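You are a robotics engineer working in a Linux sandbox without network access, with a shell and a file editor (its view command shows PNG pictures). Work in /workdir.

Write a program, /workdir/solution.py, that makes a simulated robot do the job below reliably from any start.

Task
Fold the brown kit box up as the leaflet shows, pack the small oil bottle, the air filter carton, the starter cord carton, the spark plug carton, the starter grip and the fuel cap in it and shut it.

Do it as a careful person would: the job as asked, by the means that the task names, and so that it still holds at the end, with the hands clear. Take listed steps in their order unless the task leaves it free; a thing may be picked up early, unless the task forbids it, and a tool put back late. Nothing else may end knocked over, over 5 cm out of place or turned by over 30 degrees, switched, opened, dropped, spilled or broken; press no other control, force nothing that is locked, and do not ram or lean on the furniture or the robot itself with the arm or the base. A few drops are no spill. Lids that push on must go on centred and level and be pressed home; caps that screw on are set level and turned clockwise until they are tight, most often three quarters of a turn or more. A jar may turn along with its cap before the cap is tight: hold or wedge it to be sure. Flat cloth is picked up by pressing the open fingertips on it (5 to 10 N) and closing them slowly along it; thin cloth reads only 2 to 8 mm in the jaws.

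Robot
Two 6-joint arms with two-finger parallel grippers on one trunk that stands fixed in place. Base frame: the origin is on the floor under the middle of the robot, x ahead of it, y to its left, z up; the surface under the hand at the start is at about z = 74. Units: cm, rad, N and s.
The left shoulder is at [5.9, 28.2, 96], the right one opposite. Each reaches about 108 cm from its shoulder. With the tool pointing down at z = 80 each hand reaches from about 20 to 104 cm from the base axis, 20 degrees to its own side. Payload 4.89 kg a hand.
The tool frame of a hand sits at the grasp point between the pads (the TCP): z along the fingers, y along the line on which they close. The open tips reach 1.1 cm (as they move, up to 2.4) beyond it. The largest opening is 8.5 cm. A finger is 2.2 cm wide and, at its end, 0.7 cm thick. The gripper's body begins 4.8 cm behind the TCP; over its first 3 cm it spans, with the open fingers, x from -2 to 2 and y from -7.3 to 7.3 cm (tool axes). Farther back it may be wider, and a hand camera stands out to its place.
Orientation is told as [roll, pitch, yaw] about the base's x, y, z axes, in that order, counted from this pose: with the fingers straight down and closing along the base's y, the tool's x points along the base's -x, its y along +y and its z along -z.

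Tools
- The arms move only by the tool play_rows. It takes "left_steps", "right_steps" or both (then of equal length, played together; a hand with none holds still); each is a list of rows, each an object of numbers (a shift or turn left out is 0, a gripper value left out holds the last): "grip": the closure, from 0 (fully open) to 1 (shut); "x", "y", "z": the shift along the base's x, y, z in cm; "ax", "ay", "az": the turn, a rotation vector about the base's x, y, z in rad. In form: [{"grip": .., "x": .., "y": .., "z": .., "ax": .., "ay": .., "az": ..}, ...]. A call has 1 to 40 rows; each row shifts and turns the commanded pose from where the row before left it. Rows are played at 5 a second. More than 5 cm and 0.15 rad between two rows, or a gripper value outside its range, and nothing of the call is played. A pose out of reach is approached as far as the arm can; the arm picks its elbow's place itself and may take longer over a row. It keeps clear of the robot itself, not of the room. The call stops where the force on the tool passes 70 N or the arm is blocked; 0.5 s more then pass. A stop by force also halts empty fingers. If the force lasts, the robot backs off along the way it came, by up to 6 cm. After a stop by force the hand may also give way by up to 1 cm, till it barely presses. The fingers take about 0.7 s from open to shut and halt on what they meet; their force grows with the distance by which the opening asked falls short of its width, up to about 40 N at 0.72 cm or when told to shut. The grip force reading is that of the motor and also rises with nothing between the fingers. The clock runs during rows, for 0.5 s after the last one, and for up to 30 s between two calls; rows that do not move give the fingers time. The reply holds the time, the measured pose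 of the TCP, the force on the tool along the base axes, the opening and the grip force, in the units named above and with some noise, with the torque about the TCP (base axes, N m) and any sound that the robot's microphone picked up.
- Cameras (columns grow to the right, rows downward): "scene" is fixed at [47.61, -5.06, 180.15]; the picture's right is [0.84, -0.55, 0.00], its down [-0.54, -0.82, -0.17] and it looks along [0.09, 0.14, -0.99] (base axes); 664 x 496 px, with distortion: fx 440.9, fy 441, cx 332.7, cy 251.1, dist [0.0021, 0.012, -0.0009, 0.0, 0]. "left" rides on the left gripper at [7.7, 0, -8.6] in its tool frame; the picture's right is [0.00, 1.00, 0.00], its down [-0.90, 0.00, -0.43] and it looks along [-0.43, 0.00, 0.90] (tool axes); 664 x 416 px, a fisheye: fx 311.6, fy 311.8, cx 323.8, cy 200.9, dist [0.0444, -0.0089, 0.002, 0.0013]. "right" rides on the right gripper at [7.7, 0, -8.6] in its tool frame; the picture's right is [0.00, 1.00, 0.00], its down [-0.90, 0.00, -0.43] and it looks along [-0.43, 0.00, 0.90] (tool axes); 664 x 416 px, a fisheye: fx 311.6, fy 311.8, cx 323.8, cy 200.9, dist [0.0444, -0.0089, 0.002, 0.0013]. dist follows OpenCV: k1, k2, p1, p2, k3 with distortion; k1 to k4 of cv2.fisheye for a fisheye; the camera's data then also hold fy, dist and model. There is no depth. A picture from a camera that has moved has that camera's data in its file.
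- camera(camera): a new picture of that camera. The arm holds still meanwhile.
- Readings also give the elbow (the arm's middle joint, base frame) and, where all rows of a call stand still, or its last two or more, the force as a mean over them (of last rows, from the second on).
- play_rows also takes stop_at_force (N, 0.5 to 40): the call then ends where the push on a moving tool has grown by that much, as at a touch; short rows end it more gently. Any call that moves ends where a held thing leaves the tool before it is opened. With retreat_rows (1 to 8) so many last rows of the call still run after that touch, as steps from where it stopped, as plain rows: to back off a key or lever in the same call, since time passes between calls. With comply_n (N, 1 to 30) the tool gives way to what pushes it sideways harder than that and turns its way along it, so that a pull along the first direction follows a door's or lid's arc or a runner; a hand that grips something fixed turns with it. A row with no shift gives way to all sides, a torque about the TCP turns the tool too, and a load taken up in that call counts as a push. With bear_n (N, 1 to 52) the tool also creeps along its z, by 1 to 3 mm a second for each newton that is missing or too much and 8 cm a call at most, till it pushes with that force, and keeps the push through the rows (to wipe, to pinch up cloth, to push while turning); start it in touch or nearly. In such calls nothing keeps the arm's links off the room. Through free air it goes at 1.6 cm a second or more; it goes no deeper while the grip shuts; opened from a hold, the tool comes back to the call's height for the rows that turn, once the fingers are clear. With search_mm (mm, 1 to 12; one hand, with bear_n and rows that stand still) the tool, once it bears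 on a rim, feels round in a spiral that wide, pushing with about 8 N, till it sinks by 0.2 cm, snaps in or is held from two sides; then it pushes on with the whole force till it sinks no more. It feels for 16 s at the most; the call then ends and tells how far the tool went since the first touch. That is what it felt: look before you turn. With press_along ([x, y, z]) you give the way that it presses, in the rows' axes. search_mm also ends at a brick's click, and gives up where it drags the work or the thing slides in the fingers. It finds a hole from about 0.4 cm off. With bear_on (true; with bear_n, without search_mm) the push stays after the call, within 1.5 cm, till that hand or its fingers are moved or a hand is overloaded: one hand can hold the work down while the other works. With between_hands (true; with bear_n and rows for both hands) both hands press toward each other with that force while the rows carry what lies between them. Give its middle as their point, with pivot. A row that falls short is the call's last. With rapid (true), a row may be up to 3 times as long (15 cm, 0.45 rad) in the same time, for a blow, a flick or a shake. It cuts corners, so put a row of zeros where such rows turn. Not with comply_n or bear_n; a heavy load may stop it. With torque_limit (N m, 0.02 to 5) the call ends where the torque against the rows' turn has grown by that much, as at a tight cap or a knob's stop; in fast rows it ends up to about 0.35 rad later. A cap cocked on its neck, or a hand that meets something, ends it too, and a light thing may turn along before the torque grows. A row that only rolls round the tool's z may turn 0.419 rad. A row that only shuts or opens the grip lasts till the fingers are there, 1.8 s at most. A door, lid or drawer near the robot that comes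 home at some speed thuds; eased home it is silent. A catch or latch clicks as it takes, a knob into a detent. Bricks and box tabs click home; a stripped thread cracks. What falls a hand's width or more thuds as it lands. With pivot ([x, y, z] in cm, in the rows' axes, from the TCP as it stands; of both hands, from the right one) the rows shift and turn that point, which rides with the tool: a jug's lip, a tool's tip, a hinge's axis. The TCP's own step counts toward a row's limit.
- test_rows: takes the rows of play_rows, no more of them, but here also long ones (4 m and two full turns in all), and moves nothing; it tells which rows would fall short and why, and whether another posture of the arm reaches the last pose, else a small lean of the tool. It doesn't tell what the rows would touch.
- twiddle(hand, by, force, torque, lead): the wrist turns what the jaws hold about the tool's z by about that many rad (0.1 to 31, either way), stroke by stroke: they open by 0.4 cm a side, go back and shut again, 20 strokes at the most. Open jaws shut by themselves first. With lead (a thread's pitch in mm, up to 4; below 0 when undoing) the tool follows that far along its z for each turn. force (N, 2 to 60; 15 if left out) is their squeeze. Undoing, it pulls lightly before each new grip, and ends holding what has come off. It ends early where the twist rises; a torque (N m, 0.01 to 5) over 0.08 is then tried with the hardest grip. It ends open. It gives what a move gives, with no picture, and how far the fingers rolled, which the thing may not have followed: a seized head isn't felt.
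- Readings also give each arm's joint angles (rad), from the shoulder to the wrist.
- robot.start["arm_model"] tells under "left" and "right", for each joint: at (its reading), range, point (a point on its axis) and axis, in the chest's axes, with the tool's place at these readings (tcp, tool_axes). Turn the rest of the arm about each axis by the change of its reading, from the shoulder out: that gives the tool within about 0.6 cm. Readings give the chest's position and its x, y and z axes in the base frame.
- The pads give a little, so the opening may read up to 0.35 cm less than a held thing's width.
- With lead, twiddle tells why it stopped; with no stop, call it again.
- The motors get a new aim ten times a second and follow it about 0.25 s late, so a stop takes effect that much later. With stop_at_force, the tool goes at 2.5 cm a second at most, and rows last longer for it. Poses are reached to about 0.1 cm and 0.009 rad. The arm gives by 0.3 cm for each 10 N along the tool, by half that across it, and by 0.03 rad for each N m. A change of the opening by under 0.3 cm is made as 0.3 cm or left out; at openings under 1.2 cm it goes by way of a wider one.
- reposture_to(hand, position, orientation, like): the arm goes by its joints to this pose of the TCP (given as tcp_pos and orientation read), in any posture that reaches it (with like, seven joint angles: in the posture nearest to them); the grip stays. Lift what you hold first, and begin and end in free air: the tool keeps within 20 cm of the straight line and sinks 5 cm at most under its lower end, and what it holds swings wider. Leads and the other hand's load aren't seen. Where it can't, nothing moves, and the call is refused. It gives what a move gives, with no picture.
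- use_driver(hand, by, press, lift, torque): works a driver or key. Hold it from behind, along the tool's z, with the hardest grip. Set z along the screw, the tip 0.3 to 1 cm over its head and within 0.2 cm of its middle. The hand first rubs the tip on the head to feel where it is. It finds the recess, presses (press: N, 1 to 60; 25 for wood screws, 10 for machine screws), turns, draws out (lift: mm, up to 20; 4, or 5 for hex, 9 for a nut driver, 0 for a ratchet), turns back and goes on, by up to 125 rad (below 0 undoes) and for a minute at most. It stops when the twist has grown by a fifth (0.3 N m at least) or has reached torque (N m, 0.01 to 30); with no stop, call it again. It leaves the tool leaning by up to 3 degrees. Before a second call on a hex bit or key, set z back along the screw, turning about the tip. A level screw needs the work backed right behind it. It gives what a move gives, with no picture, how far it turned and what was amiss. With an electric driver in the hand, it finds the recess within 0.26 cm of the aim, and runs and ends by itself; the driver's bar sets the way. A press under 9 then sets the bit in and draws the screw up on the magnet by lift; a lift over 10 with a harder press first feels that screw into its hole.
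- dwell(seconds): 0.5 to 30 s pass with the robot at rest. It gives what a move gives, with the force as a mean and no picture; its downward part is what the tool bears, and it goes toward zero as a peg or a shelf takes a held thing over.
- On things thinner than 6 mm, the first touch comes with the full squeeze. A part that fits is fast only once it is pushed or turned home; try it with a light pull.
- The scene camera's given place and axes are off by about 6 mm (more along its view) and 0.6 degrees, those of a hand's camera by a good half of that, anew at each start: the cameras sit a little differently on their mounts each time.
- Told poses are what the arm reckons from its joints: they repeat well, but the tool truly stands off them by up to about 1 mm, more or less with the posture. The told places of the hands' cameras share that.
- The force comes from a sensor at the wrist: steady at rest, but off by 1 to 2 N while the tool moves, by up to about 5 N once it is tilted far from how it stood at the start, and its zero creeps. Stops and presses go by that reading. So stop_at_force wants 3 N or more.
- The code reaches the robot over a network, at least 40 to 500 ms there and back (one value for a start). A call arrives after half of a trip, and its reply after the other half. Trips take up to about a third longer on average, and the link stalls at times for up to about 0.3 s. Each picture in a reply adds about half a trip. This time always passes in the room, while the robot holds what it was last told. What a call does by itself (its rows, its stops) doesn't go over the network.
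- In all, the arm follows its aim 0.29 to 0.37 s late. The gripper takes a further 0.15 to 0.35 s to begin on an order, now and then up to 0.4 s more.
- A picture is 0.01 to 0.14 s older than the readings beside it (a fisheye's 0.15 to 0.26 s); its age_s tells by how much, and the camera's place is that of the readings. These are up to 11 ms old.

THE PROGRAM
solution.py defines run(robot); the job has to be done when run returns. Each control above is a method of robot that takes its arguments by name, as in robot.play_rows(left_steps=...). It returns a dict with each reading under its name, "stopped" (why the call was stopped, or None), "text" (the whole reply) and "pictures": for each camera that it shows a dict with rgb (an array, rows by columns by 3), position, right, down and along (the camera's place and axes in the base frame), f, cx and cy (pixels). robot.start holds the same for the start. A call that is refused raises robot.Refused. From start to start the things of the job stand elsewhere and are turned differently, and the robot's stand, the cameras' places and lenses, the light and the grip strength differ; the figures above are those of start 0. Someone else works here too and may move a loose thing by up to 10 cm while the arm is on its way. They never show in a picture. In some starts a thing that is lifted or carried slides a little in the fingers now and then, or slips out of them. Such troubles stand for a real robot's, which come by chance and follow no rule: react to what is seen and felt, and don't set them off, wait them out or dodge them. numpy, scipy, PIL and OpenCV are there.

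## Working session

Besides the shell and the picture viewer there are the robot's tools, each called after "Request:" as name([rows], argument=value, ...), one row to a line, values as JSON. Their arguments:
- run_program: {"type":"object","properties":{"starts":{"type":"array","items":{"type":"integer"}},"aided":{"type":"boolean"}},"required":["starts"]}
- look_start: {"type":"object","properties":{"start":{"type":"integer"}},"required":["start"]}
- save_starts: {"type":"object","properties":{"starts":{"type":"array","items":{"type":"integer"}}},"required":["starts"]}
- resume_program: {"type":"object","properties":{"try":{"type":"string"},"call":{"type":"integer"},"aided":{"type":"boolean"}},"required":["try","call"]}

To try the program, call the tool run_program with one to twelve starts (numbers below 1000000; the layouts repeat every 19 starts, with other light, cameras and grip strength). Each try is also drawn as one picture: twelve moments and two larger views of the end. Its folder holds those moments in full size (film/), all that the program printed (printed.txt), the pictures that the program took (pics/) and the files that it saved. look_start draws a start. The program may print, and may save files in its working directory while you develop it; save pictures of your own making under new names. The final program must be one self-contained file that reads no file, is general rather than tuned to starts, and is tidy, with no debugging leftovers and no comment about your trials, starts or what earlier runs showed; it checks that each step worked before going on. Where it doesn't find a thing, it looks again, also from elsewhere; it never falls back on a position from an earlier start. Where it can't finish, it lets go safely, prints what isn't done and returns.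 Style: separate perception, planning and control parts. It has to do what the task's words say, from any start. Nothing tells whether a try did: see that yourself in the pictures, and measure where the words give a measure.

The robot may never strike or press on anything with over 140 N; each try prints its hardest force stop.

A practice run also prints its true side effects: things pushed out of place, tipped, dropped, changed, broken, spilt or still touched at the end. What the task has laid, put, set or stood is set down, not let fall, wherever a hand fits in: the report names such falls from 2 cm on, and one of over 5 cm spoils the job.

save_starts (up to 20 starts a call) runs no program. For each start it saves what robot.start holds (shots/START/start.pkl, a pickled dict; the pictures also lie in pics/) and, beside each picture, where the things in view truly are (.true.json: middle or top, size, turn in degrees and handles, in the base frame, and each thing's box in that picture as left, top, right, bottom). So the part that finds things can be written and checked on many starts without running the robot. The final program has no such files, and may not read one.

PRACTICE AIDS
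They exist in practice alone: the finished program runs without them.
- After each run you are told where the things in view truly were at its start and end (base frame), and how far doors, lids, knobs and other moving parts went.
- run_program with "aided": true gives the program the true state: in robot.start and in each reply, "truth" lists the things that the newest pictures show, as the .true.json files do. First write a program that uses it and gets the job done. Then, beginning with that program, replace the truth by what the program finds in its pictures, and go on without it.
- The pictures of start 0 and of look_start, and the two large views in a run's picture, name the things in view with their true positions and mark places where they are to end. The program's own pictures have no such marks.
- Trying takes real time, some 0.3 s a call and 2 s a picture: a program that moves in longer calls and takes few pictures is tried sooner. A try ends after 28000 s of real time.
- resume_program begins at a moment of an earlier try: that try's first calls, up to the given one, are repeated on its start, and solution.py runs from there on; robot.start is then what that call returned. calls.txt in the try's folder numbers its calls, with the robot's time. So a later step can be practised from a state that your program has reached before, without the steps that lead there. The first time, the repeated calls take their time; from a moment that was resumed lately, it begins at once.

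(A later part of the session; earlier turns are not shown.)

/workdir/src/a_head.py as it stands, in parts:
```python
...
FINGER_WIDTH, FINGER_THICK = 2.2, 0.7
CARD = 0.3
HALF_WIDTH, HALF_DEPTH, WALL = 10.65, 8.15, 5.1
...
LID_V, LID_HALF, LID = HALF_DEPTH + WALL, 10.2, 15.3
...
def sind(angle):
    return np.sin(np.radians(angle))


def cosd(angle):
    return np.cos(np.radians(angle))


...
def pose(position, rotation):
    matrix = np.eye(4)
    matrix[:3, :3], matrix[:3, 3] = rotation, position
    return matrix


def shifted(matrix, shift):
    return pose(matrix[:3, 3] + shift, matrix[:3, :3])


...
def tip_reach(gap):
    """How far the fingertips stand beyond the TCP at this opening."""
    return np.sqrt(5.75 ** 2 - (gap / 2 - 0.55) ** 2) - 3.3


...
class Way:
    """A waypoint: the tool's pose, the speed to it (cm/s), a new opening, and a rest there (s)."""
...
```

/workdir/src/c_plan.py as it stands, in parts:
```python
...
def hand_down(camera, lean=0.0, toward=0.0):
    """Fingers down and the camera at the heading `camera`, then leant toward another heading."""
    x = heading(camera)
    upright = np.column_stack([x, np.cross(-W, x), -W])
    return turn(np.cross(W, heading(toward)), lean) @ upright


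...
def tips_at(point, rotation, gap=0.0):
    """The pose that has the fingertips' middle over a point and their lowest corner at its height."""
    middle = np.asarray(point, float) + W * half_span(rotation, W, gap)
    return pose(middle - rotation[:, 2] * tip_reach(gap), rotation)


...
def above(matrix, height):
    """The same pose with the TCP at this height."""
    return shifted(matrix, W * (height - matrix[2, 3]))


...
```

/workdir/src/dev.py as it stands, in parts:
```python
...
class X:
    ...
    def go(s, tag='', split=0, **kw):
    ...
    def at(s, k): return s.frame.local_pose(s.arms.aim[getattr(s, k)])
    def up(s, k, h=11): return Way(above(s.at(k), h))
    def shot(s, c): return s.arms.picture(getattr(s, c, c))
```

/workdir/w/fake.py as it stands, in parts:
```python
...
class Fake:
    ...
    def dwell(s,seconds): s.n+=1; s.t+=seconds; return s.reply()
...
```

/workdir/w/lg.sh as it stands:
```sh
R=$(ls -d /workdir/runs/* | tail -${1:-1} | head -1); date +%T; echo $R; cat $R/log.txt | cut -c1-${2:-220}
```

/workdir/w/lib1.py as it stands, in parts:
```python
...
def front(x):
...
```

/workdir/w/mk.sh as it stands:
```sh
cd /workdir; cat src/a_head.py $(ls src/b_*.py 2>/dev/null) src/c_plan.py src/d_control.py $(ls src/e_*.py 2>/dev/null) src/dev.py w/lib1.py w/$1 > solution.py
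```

Request:
resume_program(try="runs/033_start4", call=77, aided=true)

```text
start 4: the program ran to its end; ended at 256 s after 33 calls; force stops 0; side effects: kit box lid is still touched; picture: runs/034_start4/film.png
truly, at the start (base frame, cm): brown kit box middle [64.4, 8.4, 74.1], turned -179.0 degrees; small oil bottle middle [76.1, -42.4, 75.0], turned 160.0 degrees; brown kit box inside top [64.4, 8.2, 74.3], turned -179.0 degrees; air filter carton middle [81.6, 31.7, 75.0], turned 82.0 degrees; starter cord carton middle [56.7, 35.0, 75.0], turned 38.0 degrees; spark plug carton middle [48.7, 31.8, 75.1], turned 99.0 degrees; starter grip middle [81.1, -28.2, 74.9], turned -42.0 degrees; fuel cap middle [56.1, -30.8, 75.0], turned -113.0 degrees; brown kit box lid flap middle [64.7, -22.3, 74.1], turned to 0.0 degrees (shut 90.0, open 0.0); brown kit box right lid wing middle [52.4, -13.0, 74.1], turned to 0.0 degrees (shut 90.0, open 0.0); brown kit box lid middle [64.6, -12.5, 74.1], turned to 0.0 degrees (shut 90.0, open 0.0); brown kit box right front ear middle [51.1, 19.0, 74.1], turned to -0.0 degrees (shut 90.0, open 0.0); brown kit box inner wall middle [64.2, 24.9, 74.1], turned to -0.0 degrees (shut 90.0, open 0.0); brown kit box wall top middle [64.2, 22.0, 74.1], turned to -0.0 degrees (shut 90.0, open 0.0); brown kit box front wall middle [64.3, 19.1, 74.1], turned to -0.0 degrees (shut 90.0, open 0.0); brown kit box back wall middle [64.5, -2.3, 74.1], turned to -0.0 degrees (shut 90.0, open 0.0)
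truly, at the end (base frame, cm): brown kit box middle [64.9, 8.5, 74.2], turned 180.0 degrees; small oil bottle middle [76.1, -42.4, 75.0], turned 160.0 degrees; brown kit box inside top [64.9, 8.4, 74.3], turned 180.0 degrees; air filter carton middle [81.6, 31.7, 75.0], turned 82.0 degrees; starter cord carton middle [56.7, 35.0, 75.0], turned 38.0 degrees; spark plug carton middle [48.7, 31.8, 75.1], turned 99.0 degrees; starter grip middle [81.1, -28.2, 74.9], turned -42.0 degrees; fuel cap middle [56.1, -30.8, 75.0], turned -113.0 degrees; brown kit box back wall middle [64.9, -2.2, 74.1], turned to -0.1 degrees (shut 90.0, open 0.0); brown kit box lid middle [64.9, -12.4, 74.1], turned to 0.1 degrees (shut 90.0, open 0.0); brown kit box lid flap middle [64.9, -21.2, 75.9], turned to 56.8 degrees (shut 90.0, open 0.0); brown kit box right back ear middle [57.1, 0.7, 76.7], turned to 89.0 degrees (shut 90.0, open 0.0); brown kit box left back ear middle [72.8, 0.6, 76.7], turned to 86.9 degrees (shut 90.0, open 0.0); brown kit box right lid wing middle [55.0, -12.7, 76.1], turned to 97.6 degrees (shut 90.0, open 0.0); brown kit box left lid wing middle [75.0, -12.7, 76.1], turned to 95.6 degrees (shut 90.0, open 0.0); brown kit box right side middle [54.3, 8.5, 76.7], turned to 89.4 degrees (shut 90.0, open 0.0)
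truly, parts that move: brown kit box lid flap turns from 90 (shut) to 0 (open) degrees: 0 at the start, 0 to 108.1 on the way, 56.8 at the end; brown kit box right lid wing turns from 90 (shut) to 0 (open) degrees: 0 at the start, 0 to 168.8 on the way, 97.6 at the end; brown kit box lid turns from 90 (shut) to 0 (open) degrees: 0 at the start, 0 to 0.2 on the way, 0.1 at the end; brown kit box right front ear turns from 90 (shut) to 0 (open) degrees: -0 at the start, -0 to 93.2 on the way, 89.6 at the end; brown kit box inner wall turns from 90 (shut) to 0 (open) degrees: -0 at the start, -0 to 110.8 on the way, 87.1 at the end; brown kit box wall top turns from 90 (shut) to 0 (open) degrees: -0 at the start, -0 to 98.3 on the way, 92.1 at the end; brown kit box front wall turns from 90 (shut) to 0 (open) degrees: -0 at the start, -0 to 90.6 on the way, 89.4 at the end; brown kit box back wall turns from 90 (shut) to 0 (open) degrees: -0 at the start, -1.3 to 0.4 on the way, -0.1 at the end
```

```bash
cd /workdir && sh w/lg.sh 1 220
```

```text
08:22:00
/workdir/runs/034_start4
/workdir/runs/034_start4
#1 toseat 172s L(-0.0,-7.8,7.8) F(0,-0,6) g0.0/28 wt=80 iw=99 fw=90 rbe=89 lbe=87 lfe=90 rfe=90 box=(64.7, 8.4, 74.1, -180.0, 0)
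#2 seat 175s L(-0.0,-7.8,7.8) F(5,-1,19) g0.0/26 !! heard: click, click wt=82 iw=97
#3 seat 177s L(-0.0,-7.7,7.7) F(8,0,34) g0.0/26 wt=90 iw=89
#4 seat 180s L(-0.0,-7.7,7.7) F(10,-1,45) g0.0/26 wt=92 iw=87
#5 off 181s L(0.0,-7.8,10.6) F(0,0,-1) g0.0/28 fw=89
#6 Loff 184s R(11.9,26.9,11.9) F(1,-0,0) g7.1/0 rs=90 ls=90
#7 hold 187s L(0.0,18.4,2.3) F(8,-4,28) g0.0/28 
#8 to 189s R(10.9,23.4,1.8) F(4,0,4) g7.1/2 box=(64.8, 8.4, 74.2, -180.0, 0)
#9 bear 191s R(10.7,23.4,1.8) F(13,2,6) g7.3/8 rs=89 box=(64.9, 8.4, 74.1, -180.0, 0)
#10 d=-0.36 rub 194s R(9.0,23.5,4.9) F(14,3,8) g7.3/9 rlw=48 box=(64.9, 8.4, 74.2, -180.0, 0)
#11 release 196s R(11.7,23.4,3.8) F(0,-0,0) g7.1/0 rlw=20
#12 df=16.0 start 199s R(13.8,24.8,4.7) F(9,-1,2) g0.0/26 rlw=50
#13 over 206s R(7.7,24.8,3.3) F(0,-0,5) g0.0/26 rlw=169
#14 ease 208s R(11.8,24.8,11.0) F(2,0,0) g0.0/26 rlw=98
#15 cross 210s R(-11.9,24.6,10.0) F(1,1,-0) g0.0/26 
#16 to 212s R(-11.2,23.6,2.0) F(-11,0,0) g7.2/6 llw=2
#17 bear 215s R(-11.0,23.7,2.0) F(-14,2,0) g7.3/7 llw=3
#18 d=0.03 rub 218s R(-9.3,23.7,5.2) F(-9,3,5) g7.2/6 llw=53
#19 release 219s R(-12.0,23.6,3.9) F(1,-0,0) g7.1/0 llw=23
#20 df=11.2 start 223s R(-13.9,24.8,4.9) F(-5,0,2) g0.0/29 llw=59
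#21 over 230s R(-7.9,24.8,3.5) F(2,0,4) g0.0/28 llw=166
#22 ease 232s R(-11.9,24.8,11.0) F(2,-1,-0) g0.0/29 llw=96
#23 away 235s R(-0.1,33.0,12.4) F(0,-0,1) g7.0/0 
#24 hold 238s L(0.0,15.4,2.3) F(9,-2,31) g0.0/28 box=(64.8, 8.4, 74.1, -180.0, 0)
#25 to 240s R(-0.1,29.3,1.9) F(1,6,0) g7.1/3 box=(64.9, 8.4, 74.1, -180.0, 0)
#26 bear 242s R(-0.2,29.1,1.9) F(0,17,1) g7.2/8 lf=2 box=(64.9, 8.5, 74.2, -180.0, 0)
#27 d=-0.26 rub 245s R(-0.2,27.3,5.2) F(2,12,9) g7.2/9 lf=54 box=(64.9, 8.5, 74.2, 180.0, 0)
#28 release 248s R(-0.1,30.0,3.9) F(0,-1,0) g7.0/0 lf=24
#29 df=15.2 start 251s R(-0.0,32.4,4.5) F(0,4,-1) g0.0/29 lf=55
#30 over 254s R(0.0,28.6,5.5) F(2,4,-0) g0.0/29 lf=108
#31 ease 256s R(-0.0,32.4,11.0) F(1,0,0) g0.0/29 lf=57
#32  shot right 
#33  shot scene 
```

```bash
cd /workdir && cat >> src/c_plan.py <<'E'



def lid_line(angle):
    """The direction of a panel of the lid that is turned this far from upright toward the front."""
    return -V * sind(angle) + W * cosd(angle)


def touching(contact, normal, rotation, gap=0.0):
    """The fingertip that is nearer to the box's front, or both shut ones, on a face with this normal."""
    across = rotation[:, 1]
    if gap:
        corner = gap / 2 + (FINGER_THICK if across @ normal < 0 else 0)
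    else:
        corner = -FINGER_THICK * np.sign(across @ normal)
    return pose(contact - across * corner - rotation[:, 2] * tip_reach(gap), rotation)


def lifting_lid(angle):
    """The shut fingers' back under the far edge of the lid, which rises in line with the back wall."""
    rotation = hand_down(0, np.interp(angle, [0, 10, 20, 30, 50], [4, 8, 18, 25, 30]), 90)
    radius = WALL + LID + CARD / 2 - np.interp(angle, [15, 35], [0.45, 0.2])
    edge = np.array([0.0, HALF_DEPTH, CARD / 2]) + radius * lid_line(angle - 90)
    tip = edge + rotation[:, 2] * np.interp(angle, [10, 20, 30, 45], [0.0, 0.6, 1.4, 2.2])
    return pose(tip - rotation[:, 1] * FINGER_THICK - rotation[:, 2] * tip_reach(0), rotation)


LID_HINGE = np.array([0.0, HALF_DEPTH, WALL + CARD / 2])


def closing(angle, radius, lean, gap):
    """One fingertip on the lid, `radius` from its hinge."""
    normal = lid_line(angle - 90)
    return touching(LID_HINGE + radius * lid_line(angle) + CARD / 2 * normal, normal, hand_down(0, lean, 90), gap)


def straddling(angle, gap=8.3):
    """One fingertip on the lid and the other behind the back wall."""
    lean = np.interp(angle, [50, 64, 90], [45, 38, 18])
    return closing(angle, (gap * cosd(lean) - 0.15) / sind(angle), lean, gap)


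def tucking(lid, flap, radius):
    """The shut fingertips on the flap, `radius` from its crease."""
    normal = lid_line(lid + flap - 90)
    contact = LID_HINGE + LID * lid_line(lid) + radius * lid_line(lid + flap) + CARD / 2 * normal
    return touching(contact, normal, hand_down(0, 22, -90))
E
cat >> w/lib1.py <<'E'
def raise_lid(x):
    x.spy.always=('bw','lid','lf')
    t=tips_at([0,-7.8,5.4],hand_down(0,20,-90))
    x.go('hold',F=[x.up('F',11),Way(above(t,11)),Way(shifted(t,W*.5+V*.6)),Way(shifted(t,-W*.7+V*.6),4)])
    s=lifting_lid(0)
    x.go('tolid',L=[Way(above(shifted(s,V*4),8)),Way(shifted(s,V*4)),Way(shifted(s,V*.6),6),Way(s,3)])
    x.go('lift',L=[Way(lifting_lid(a),4 if a<16 else 8) for a in (3,6,10,15,20,25,30,38,46,54,62,70,78,84)],split=4)
    x.go('slide',L=[Way(closing(6,13,30,0.01),8),Way(closing(14,11.5,40,8.3),6,gap=8.3),Way(closing(24,9,45,8.3),8),Way(closing(36,7.5,45,8.3),8)],split=2)
    x.go('away',F=[Way(shifted(x.at('F'),W*2.5),8),Way(shifted(tucking(62,50,2.5),[0,-4,1]))])
    x.go('lower',L=[Way(straddling(a),5) for a in (50,56,62)],split=2)
def tuck(x):
    x.go('totuck',F=[Way(tucking(62,35,2.5))])
    x.go('tuck',F=[Way(tucking(62,f,2.5),5) for f in (55,70,85,100,112)],split=3)
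    for a,b in ((67,2.5),(72,2.3),(77,2.0)):
        x.go(f'down{a}',F=[Way(tucking(a,112,b),2.5)],L=[Way(straddling(a),1.2)])
    x.shot('scene')
    x.go('back',F=[Way(shifted(x.at('F'),[0,-2,.5]),4),Way(tips_at([0,-9,11],hand_down(0,22,-90)))])
    x.go('shut',L=[Way(straddling(a),3) for a in (84,90)])
    t=tips_at([0,-5.5,5.4],hand_down(0,22,-90))
    x.go('press',F=[Way(shifted(t,W*3)),Way(shifted(t,-W*.6),4,rest=2)])
    x.go('off',F=[x.up('F',16)],L=[Way(shifted(x.at('L'),[0,1.5,1.5]),6),Way(shifted(x.at('L'),[0,6,10]))])
    x.shot('scene')
    for i in range(3): x.spy.dwell(seconds=4); x.shot('F')
E
cat > w/g3.py <<'E'

def run(robot):
    x=X(robot); x.arms.adrift.discard(x.F); raise_lid(x); tuck(x); x.shot('scene')
E
sh w/mk.sh g3.py;  python w/fake.py 4; tail -2 runs/034_start4/calls.txt
```

```text
call 8: clear (np.float64(5.3), 4, (37, 31)) reach 0.0 j7 0.25 low 7.5
call 9: clear (np.float64(5.0), 1, (35, 31)) reach 0.0 j7 0.09 low 7.5
call 12: clear (np.float64(4.8), 0, (35, 33)) reach 0.0 j7 0.07 low 6.6
call 13: clear (np.float64(4.1), 3, (35, 32)) reach 0.0 j7 0.07 low 6.6
call 14: clear (np.float64(2.9), 1, (35, 32)) reach 0.0 j7 0.09 low 6.6
call 15: clear (np.float64(2.6), 1, (35, 32)) reach 0.0 j7 0.32 low 6.7
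call 16: clear (np.float64(2.3), 1, (35, 32)) reach 0.0 j7 0.33 low 6.9
call 17: clear (np.float64(2.0), 1, (35, 32)) reach 0.0 j7 0.34 low 7.1
call 19: clear (np.float64(2.7), 0, (35, 32)) reach 0.0 j7 0.06 low 7.2
call 20: clear (np.float64(3.7), 1, (35, 29)) reach 0.0 j7 0.38 low 7.5
call 21: clear (np.float64(-0.6), 4, (35, 33)) reach 0.0 j7 0.11 low 7.6
call 22: clear (np.float64(0.4), 0, (35, 34)) reach 0.0 j7 0.37 low 8.3
calls 30 time 51.199999999999996
109 256.0 s camera
110 256.2 s camera
```

```bash
cd /workdir && sed -i 's/return touching(contact, normal, hand_down(0, 22, -90))/return touching(contact, normal, hand_down(0, 48, -90))/' src/c_plan.py && sed -i 's/hand_down(0,22,-90)/hand_down(0,55,-90)/g; s/hand_down(0,20,-90)/hand_down(0,35,-90)/; s/(77,2.0)/(77,1.8)/; s/(72,2.3)/(72,2.2)/; s/tips_at(\[0,-5.5,5.4\]/tips_at([0,-6.6,5.4]/; s/+V\*.6/+V*.55/g' w/lib1.py && sh w/mk.sh g3.py;  python w/fake.py 4; sed -n 1,60p w/kin.py | cut -c1-260
```

```text
call 9: clear (np.float64(5.9), 1, (35, 31)) reach 0.0 j7 0.25 low 7.5
call 14: clear (np.float64(4.8), 1, (35, 32)) reach 0.0 j7 0.14 low 6.6
call 15: clear (np.float64(4.5), 1, (35, 32)) reach 0.0 j7 0.32 low 6.7
call 16: clear (np.float64(4.2), 1, (35, 32)) reach 0.0 j7 0.33 low 6.9
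call 17: clear (np.float64(3.9), 1, (35, 32)) reach 0.0 j7 0.34 low 6.3
call 19: clear (np.float64(4.6), 0, (35, 32)) reach 0.0 j7 0.29 low 6.4
call 21: clear (np.float64(2.9), 4, (35, 34)) reach 0.0 j7 0.22 low 4.0
call 22: clear (np.float64(3.9), 0, (35, 34)) reach 0.0 j7 0.37 low 7.1
calls 30 time 51.199999999999996
import numpy as np,pickle
from scipy.spatial.transform import Rotation as Rot
AM=pickle.load(open('/workdir/shots/0/start.pkl','rb'))['arm_model']
J=[0,1,3,4,5,6]
class Arm:
    def __init__(s,h):
        m=AM[h]; s.h=h; s.at=np.array(m['at'])[J]; s.P=np.array(m['point'])[J]+[0,0,96]; s.A=np.array(m['axis'])[J]; s.A/=np.linalg.norm(s.A,axis=1)[:,None]
        s.rng=np.array(m['range'])[J]; s.T0=np.eye(4); s.T0[:3,:3]=Rot.from_matrix(np.array(m['tool_axes']).T).as_matrix(); s.T0[:3,3]=np.array(m['tcp'])+[0,0,96]; s.q=s.at.copy()
    def fk(s,q):
        R=np.eye(3);t=np.zeros(3);P=[];A=[]
        Rs=Rot.from_rotvec(s.A*(q-s.at)[:,None]).as_matrix()
        for i in range(6):
            P.append(R@s.P[i]+t);A.append(R@s.A[i]); t=t+R@(s.P[i]-Rs[i]@s.P[i]); R=R@Rs[i]
        T=np.eye(4);T[:3,:3]=R;T[:3,3]=t
        return T@s.T0,np.array(P),np.array(A)
    def ik(s,T):
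        q=s.q.copy()
        for it in range(40):
            F,P,A=s.fk(q); e=np.r_[T[:3,3]-F[:3,3],30*Rot.from_matrix(T[:3,:3]@F[:3,:3].T).as_rotvec()]
            if np.linalg.norm(e)<.02: break
            Jm=np.r_[np.cross(A,F[:3,3]-P).T,30*A.T]
            d=Jm.T@np.linalg.solve(Jm@Jm.T+.5*np.eye(6),e); q=np.clip(q+d/max(1,np.abs(d).max()/.3),s.rng[:,0],s.rng[:,1])
        s.q=q; return np.linalg.norm(e)
    def balls(s,gap=8.5):
        F,P,A=s.fk(s.q); x,y,z=F[:3,:3].T; t=F[:3,3]; B=[]
        def seg(a,b,r,n):
            for k in np.linspace(0,1,n): B.append(np.r_[a+(b-a)*k,r])
        seg(P[2],P[3],4.3,10); seg(P[3],P[4],4.5,4); w=P[4]+A[4]*((P[5]-P[4])@A[4]); d=(w-P[4])/10
        seg(P[4]-d*2.5,w,4.5,4); seg(w-z*2.5,t-z*9,4.3,8)
        hw=5.2+gap*.25
        seg(t-z*6.3-y*(hw-2),t-z*6.3+y*(hw-2),2.0,4); seg(t+x*8.3-z*10,t+x*8.3-z*10,2.6,1)
        for sg in(1,-1): seg(t+sg*y*(gap/2+.5)+z*1,t+sg*y*(gap/2+1.8)-z*4,1.2,4)
        return np.array(B)
def clear(a,b):
    d=np.linalg.norm(a[:,None,:3]-b[None,:,:3],axis=2)-a[:,None,3]-b[None,:,3]; i=np.unravel_index(d.argmin(),d.shape); return d.min(),i
if __name__=='__main__':
    L,R=Arm('left'),Arm('right')
    def T(p,e):
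        M=np.eye(4);M[:3,:3]=Rot.from_euler('xyz',e).as_matrix()@np.diag([-1,1,-1]);M[:3,3]=p;return M
    a=np.radians(-176);B=np.array([[np.cos(a),-np.sin(a),0],[np.sin(a),np.cos(a),0],[0,0,1]]);o=np.array([68.8,8.1,74])
    for n,(pl,tl,pr,tr) in dict(blocked=([-9.28,-.1,4.76],-12,[9.36,.1,4.82],12),okprev=([-9.27,0,4.96],-12,[9.34,0,5.0],12),t8fail=([-8,0,4],0,[8,0,4],0),t8ok=([8,0,4],0,[-8,0,4],0),t8ok15=([-8,0,4],-15,[8,0,4],15),hold=([-5,-4,2.3],-40,[7.07,2.75,2.74],15)).
        print(n,L.ik(T(o+B@pl,[np.radians(tl),0,.07])),R.ik(T(o+B@pr,[np.radians(tr),0,.07])),clear(L.balls(0),R.balls(0)))
```

```bash
cd /workdir && ls && ls src w && cat src/a_head.py && cat src/c_plan.py
```

```text
pics
runs
shots
solution.py
src
start0
w
src:
a_head.py
c_plan.py
d_control.py
dev.py

w:
cam.py
devlib.py
e1.py
e2.py
e3.py
e4.py
e5.py
e6.py
e7.py
f1.py
f2.py
f3.py
f4.py
f5.py
fake.py
g1.py
g2.py
g3.py
kin.py
leaf007.png
leaf009.png
leaf011.png
leaf013.png
leaf016.png
lg.sh
lib1.py
m1.png
m2.png
mk.sh
mont.py
off.py
r.png
rect.py
starts.txt
t.py
top.py
"""Fold the brown kit box, pack the six parts in it and shut it.

Lengths are in cm, forces in N, angles in degrees unless a name says otherwise.
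The box frame has u across the box (toward the robot), v from the front wall
toward the lid and w up from the table.
"""
import re
from dataclasses import dataclass
from typing import Optional

import cv2
import numpy as np
from scipy import ndimage
from scipy.optimize import least_squares
from scipy.spatial.transform import Rotation

# ----------------------------------------------------------------------------
# Geometry
# ----------------------------------------------------------------------------

HANDS = ('left', 'right')
U, V, W = np.eye(3)
TABLE_Z = 74.0
TOOL_DOWN = np.diag([-1.0, 1.0, -1.0])
MAX_GAP = 8.5
FINGER_WIDTH, FINGER_THICK = 2.2, 0.7

CARD = 0.3
HALF_WIDTH, HALF_DEPTH, WALL = 10.65, 8.15, 5.1
EAR_V, EAR = 7.85, 5.7
WALL_TOP, INNER_WALL = 0.7, 4.95
LID_V, LID_HALF, LID = HALF_DEPTH + WALL, 10.2, 15.3
FLAP_V, FLAP, WING = LID_V + LID, 4.2, 4.2


class Trouble(Exception):
    """A step did not work out."""


def sind(angle):
    return np.sin(np.radians(angle))


def cosd(angle):
    return np.cos(np.radians(angle))


def turn(axis, angle):
    return Rotation.from_rotvec(np.asarray(axis, float) * np.radians(angle)).as_matrix()


def wrap(angle, period=360.0):
    return (angle + period / 2) % period - period / 2


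def pose(position, rotation):
    matrix = np.eye(4)
    matrix[:3, :3], matrix[:3, 3] = rotation, position
    return matrix


def shifted(matrix, shift):
    return pose(matrix[:3, 3] + shift, matrix[:3, :3])


def difference(first, second):
    """The shift and the rotation vector (rad) from one pose to another."""
    return np.r_[second[:3, 3] - first[:3, 3], Rotation.from_matrix(second[:3, :3] @ first[:3, :3].T).as_rotvec()]


def between(first, second, part):
    step = difference(first, second) * part
    return pose(first[:3, 3] + step[:3], Rotation.from_rotvec(step[3:]).as_matrix() @ first[:3, :3])


def tip_reach(gap):
    """How far the fingertips stand beyond the TCP at this opening."""
    return np.sqrt(5.75 ** 2 - (gap / 2 - 0.55) ** 2) - 3.3


@dataclass(frozen=True)
class BoxFrame:
    """Where the box lies. `heading` is the direction from its front wall to its lid."""
    x: float
    y: float
    heading: float

    @property
    def side(self):
        """+1 with the lid on the robot's right, -1 (a mirrored frame) with it on its left."""
        return 1.0 if sind(self.heading) < 0 else -1.0

    @property
    def axes(self):
        v = np.array([cosd(self.heading), sind(self.heading), 0.0])
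        return np.column_stack([self.side * np.cross(v, W), v, W])

    @property
    def front_hand(self):
        return 'left' if self.side > 0 else 'right'

    @property
    def lid_hand(self):
        return 'right' if self.side > 0 else 'left'

    def points(self, local):
        return np.asarray(local, float) @ self.axes.T + [self.x, self.y, TABLE_Z]

    def local(self, points):
        return (np.asarray(points, float) - [self.x, self.y, TABLE_Z]) @ self.axes

    def tool_pose(self, local):
        return pose(self.points(local[:3, 3]), self.axes @ local[:3, :3] * [1, self.side, 1])

    def local_pose(self, matrix):
        return pose(self.local(matrix[:3, 3]), self.axes.T @ matrix[:3, :3] * [1, self.side, 1])


@dataclass(frozen=True)
class Way:
    """A waypoint: the tool's pose, the speed to it (cm/s), a new opening, and a rest there (s)."""
    pose: np.ndarray
    speed: float = 22.0
    gap: Optional[float] = None
    rest: float = 0.0



# ----------------------------------------------------------------------------
# Planning: waypoints in the box frame
# ----------------------------------------------------------------------------

RUB_GAP, RUB_PRESS = 7.0, 0.55


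def heading(angle):
    return np.array([cosd(angle), sind(angle), 0.0])


def hand_down(camera, lean=0.0, toward=0.0):
    """Fingers down and the camera at the heading `camera`, then leant toward another heading."""
    x = heading(camera)
    upright = np.column_stack([x, np.cross(-W, x), -W])
    return turn(np.cross(W, heading(toward)), lean) @ upright


def blend(first, second, part):
    return Rotation.from_rotvec(Rotation.from_matrix(second @ first.T).as_rotvec() * part).as_matrix() @ first


def half_span(rotation, direction, gap=0.0):
    """How far the fingertips spread from their middle in a direction."""
    x, y, _ = np.abs(direction @ rotation)
    return x * FINGER_WIDTH / 2 + y * (gap / 2 + FINGER_THICK)


def tips_at(point, rotation, gap=0.0):
    """The pose that has the fingertips' middle over a point and their lowest corner at its height."""
    middle = np.asarray(point, float) + W * half_span(rotation, W, gap)
    return pose(middle - rotation[:, 2] * tip_reach(gap), rotation)


@dataclass(frozen=True)
class Panel:
    """A panel that hinges at `crease` (on the table) and lies along `out` while it is flat."""
    crease: np.ndarray
    out: np.ndarray
    length: float

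    def finger(self, rotation, outward, height):
        """Shut fingers with their leading face this far out from the crease."""
        return tips_at(self.crease + self.out * (outward + half_span(rotation, self.out)) + W * height, rotation)

    def pad(self, camera, outward, height):
        """Open jaws across the panel, the outer finger's pad this far out and the other clear of the card."""
        rotation = hand_down(camera, 4.0, np.degrees(np.arctan2(self.out[1], self.out[0])))
        return tips_at(self.crease + self.out * (outward - RUB_GAP / 2) + W * height, rotation, RUB_GAP)

    def approach(self, camera):
        """Comes down to the table beside the flat panel and closes in on its edge."""
        beside = self.pad(camera, self.length + 0.9, -0.1)
        return [Way(above(beside, 4), gap=RUB_GAP), Way(beside, 10), Way(self.pad(camera, self.length - 0.2, -0.1), 4)]

    def rub_up(self, start, end):
        """The arc from `start` along which the pad, pressed toward the crease, takes the edge up by friction."""
        radius = self.length - RUB_PRESS
        return [Way(shifted(start, radius * (self.out * (cosd(angle) - 1) + W * sind(angle))), 2.0 if angle < 45 else 3.5)
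                for angle in range(8, end + 1, 8)]

    def push_at(self, rotation, angle, overlap, press=0.0):
        """The pose that holds the panel at an angle, with the fingers reaching below its edge."""
        reach = self.length if angle <= 90 else self.length - overlap
        outward = reach * cosd(angle) + CARD / 2 * sind(angle) - press
        height = CARD / 2 * (1 - cosd(angle)) + reach * sind(angle) - (overlap if angle <= 90 else 0)
        return self.finger(rotation, outward, max(height, 0.0))

    def push_over(self, rotation, end, start=16.0):
        """Takes a panel that stands a little open already on to the angle `end`."""
        ways = [Way(self.push_at(rotation, start, 1.1, -1.0), 10)]
        for angle in np.linspace(start, end, int((end - start) / 11) + 2):
            ways.append(Way(self.push_at(rotation, angle, 1.1, np.interp(angle, [29, 75], [0.35, 0.0])), 7))
        return ways

    def ease_off(self, rotation, start, end):
        return [Way(self.push_at(rotation, angle, 1.1), 10) for angle in np.linspace(start, end, 5)[1:]]


def side_panel(su, v):
    return Panel(np.array([su * HALF_WIDTH, v, 0.0]), su * U, WALL)


def above(matrix, height):
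    """The same pose with the TCP at this height."""
    return shifted(matrix, W * (height - matrix[2, 3]))


def plan_hold(point, rotation, press=0.9):
    """Bears down on the card with shut fingers."""
    touch = tips_at(np.r_[point, CARD], rotation)
    return [Way(above(touch, 11), gap=0.0), Way(shifted(touch, W * 0.6)), Way(shifted(touch, -W * press), 5)]


def plan_ear(su, sv, pinch=1.7):
    """Sweeps an ear round with one finger and pinches it toward its side, so that it sets square."""
    rotation, gap, radius, height = hand_down(90 * sv), 5.0, 3.0, 2.8

    def jaws(outward, along, width):
        return tips_at([su * (HALF_WIDTH + outward), sv * (EAR_V + along), height], rotation, width)

    def sweeping(angle):
        return jaws(0.2 + gap / 2 + FINGER_THICK * cosd(angle) - radius * sind(angle), radius * cosd(angle) + FINGER_WIDTH / 2, gap)

    start = shifted(sweeping(0), su * U * 4.0)
    ways = [Way(above(start, 10), gap=gap), Way(start)]
    ways += [Way(sweeping(angle), 9) for angle in (0, 25, 50, 75, 90)]
    ways += [Way(jaws(-0.3, -0.1, gap), 7), Way(jaws(-1.6, -0.4, gap), 7)]
    ways += [Way(jaws(-1.0, -1.3, 3.2), 5, gap=3.2), Way(jaws(0.35 - pinch / 2, -2.3, pinch), 3, gap=pinch, rest=1.4)]
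    ways += [Way(above(ways[-1].pose, 10), 12)]
    return ways


def slope(angle):
    """The direction of a front panel that stands at this angle to its flat place."""
    return -V * cosd(angle) + W * sind(angle)


def wall_top(angle):
    return np.array([0.0, -HALF_DEPTH, CARD / 2]) + WALL * slope(angle)


def forking(wall, bend, depth, gap):
    """The jaws round the inner wall, their tips `depth` from the front wall's top."""
    tips = wall_top(wall) + depth * slope(wall + bend)
    rotation = hand_down(0, 90 - wall - bend, -90)
    return pose(tips - rotation[:, 2] * tip_reach(gap), rotation)


def rolling(wall, bend, lean, gap, radius=3.6):
    """The inner finger's tip on the inner wall, which is bent from the front wall by `bend`."""
    rotation = hand_down(0, lean, -90)
    along, normal = slope(wall + bend), slope(wall + bend - 90)
    contact = wall_top(wall) + WALL_TOP * slope(wall + min(bend, 90)) + (radius - WALL_TOP) * along + CARD / 2 * normal
    inward = -rotation[:, 1]
    corner = gap / 2 + (FINGER_THICK if inward @ normal < 0 else 0)
    return pose(contact - inward * corner - rotation[:, 2] * tip_reach(gap), rotation)



def lid_line(angle):
    """The direction of a panel of the lid that is turned this far from upright toward the front."""
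    return -V * sind(angle) + W * cosd(angle)


def touching(contact, normal, rotation, gap=0.0):
    """The fingertip that is nearer to the box's front, or both shut ones, on a face with this normal."""
    across = rotation[:, 1]
    if gap:
        corner = gap / 2 + (FINGER_THICK if across @ normal < 0 else 0)
    else:
        corner = -FINGER_THICK * np.sign(across @ normal)
    return pose(contact - across * corner - rotation[:, 2] * tip_reach(gap), rotation)


def lifting_lid(angle):
    """The shut fingers' back under the far edge of the lid, which rises in line with the back wall."""
    rotation = hand_down(0, np.interp(angle, [0, 10, 20, 30, 50], [4, 8, 18, 25, 30]), 90)
    radius = WALL + LID + CARD / 2 - np.interp(angle, [15, 35], [0.45, 0.2])
    edge = np.array([0.0, HALF_DEPTH, CARD / 2]) + radius * lid_line(angle - 90)
    tip = edge + rotation[:, 2] * np.interp(angle, [10, 20, 30, 45], [0.0, 0.6, 1.4, 2.2])
    return pose(tip - rotation[:, 1] * FINGER_THICK - rotation[:, 2] * tip_reach(0), rotation)


LID_HINGE = np.array([0.0, HALF_DEPTH, WALL + CARD / 2])


def closing(angle, radius, lean, gap):
    """One fingertip on the lid, `radius` from its hinge."""
    normal = lid_line(angle - 90)
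    return touching(LID_HINGE + radius * lid_line(angle) + CARD / 2 * normal, normal, hand_down(0, lean, 90), gap)


def straddling(angle, gap=8.3):
    """One fingertip on the lid and the other behind the back wall."""
    lean = np.interp(angle, [50, 64, 90], [45, 38, 18])
    return closing(angle, (gap * cosd(lean) - 0.15) / sind(angle), lean, gap)


def tucking(lid, flap, radius):
    """The shut fingertips on the flap, `radius` from its crease."""
    normal = lid_line(lid + flap - 90)
    contact = LID_HINGE + LID * lid_line(lid) + radius * lid_line(lid + flap) + CARD / 2 * normal
    return touching(contact, normal, hand_down(0, 48, -90))
```

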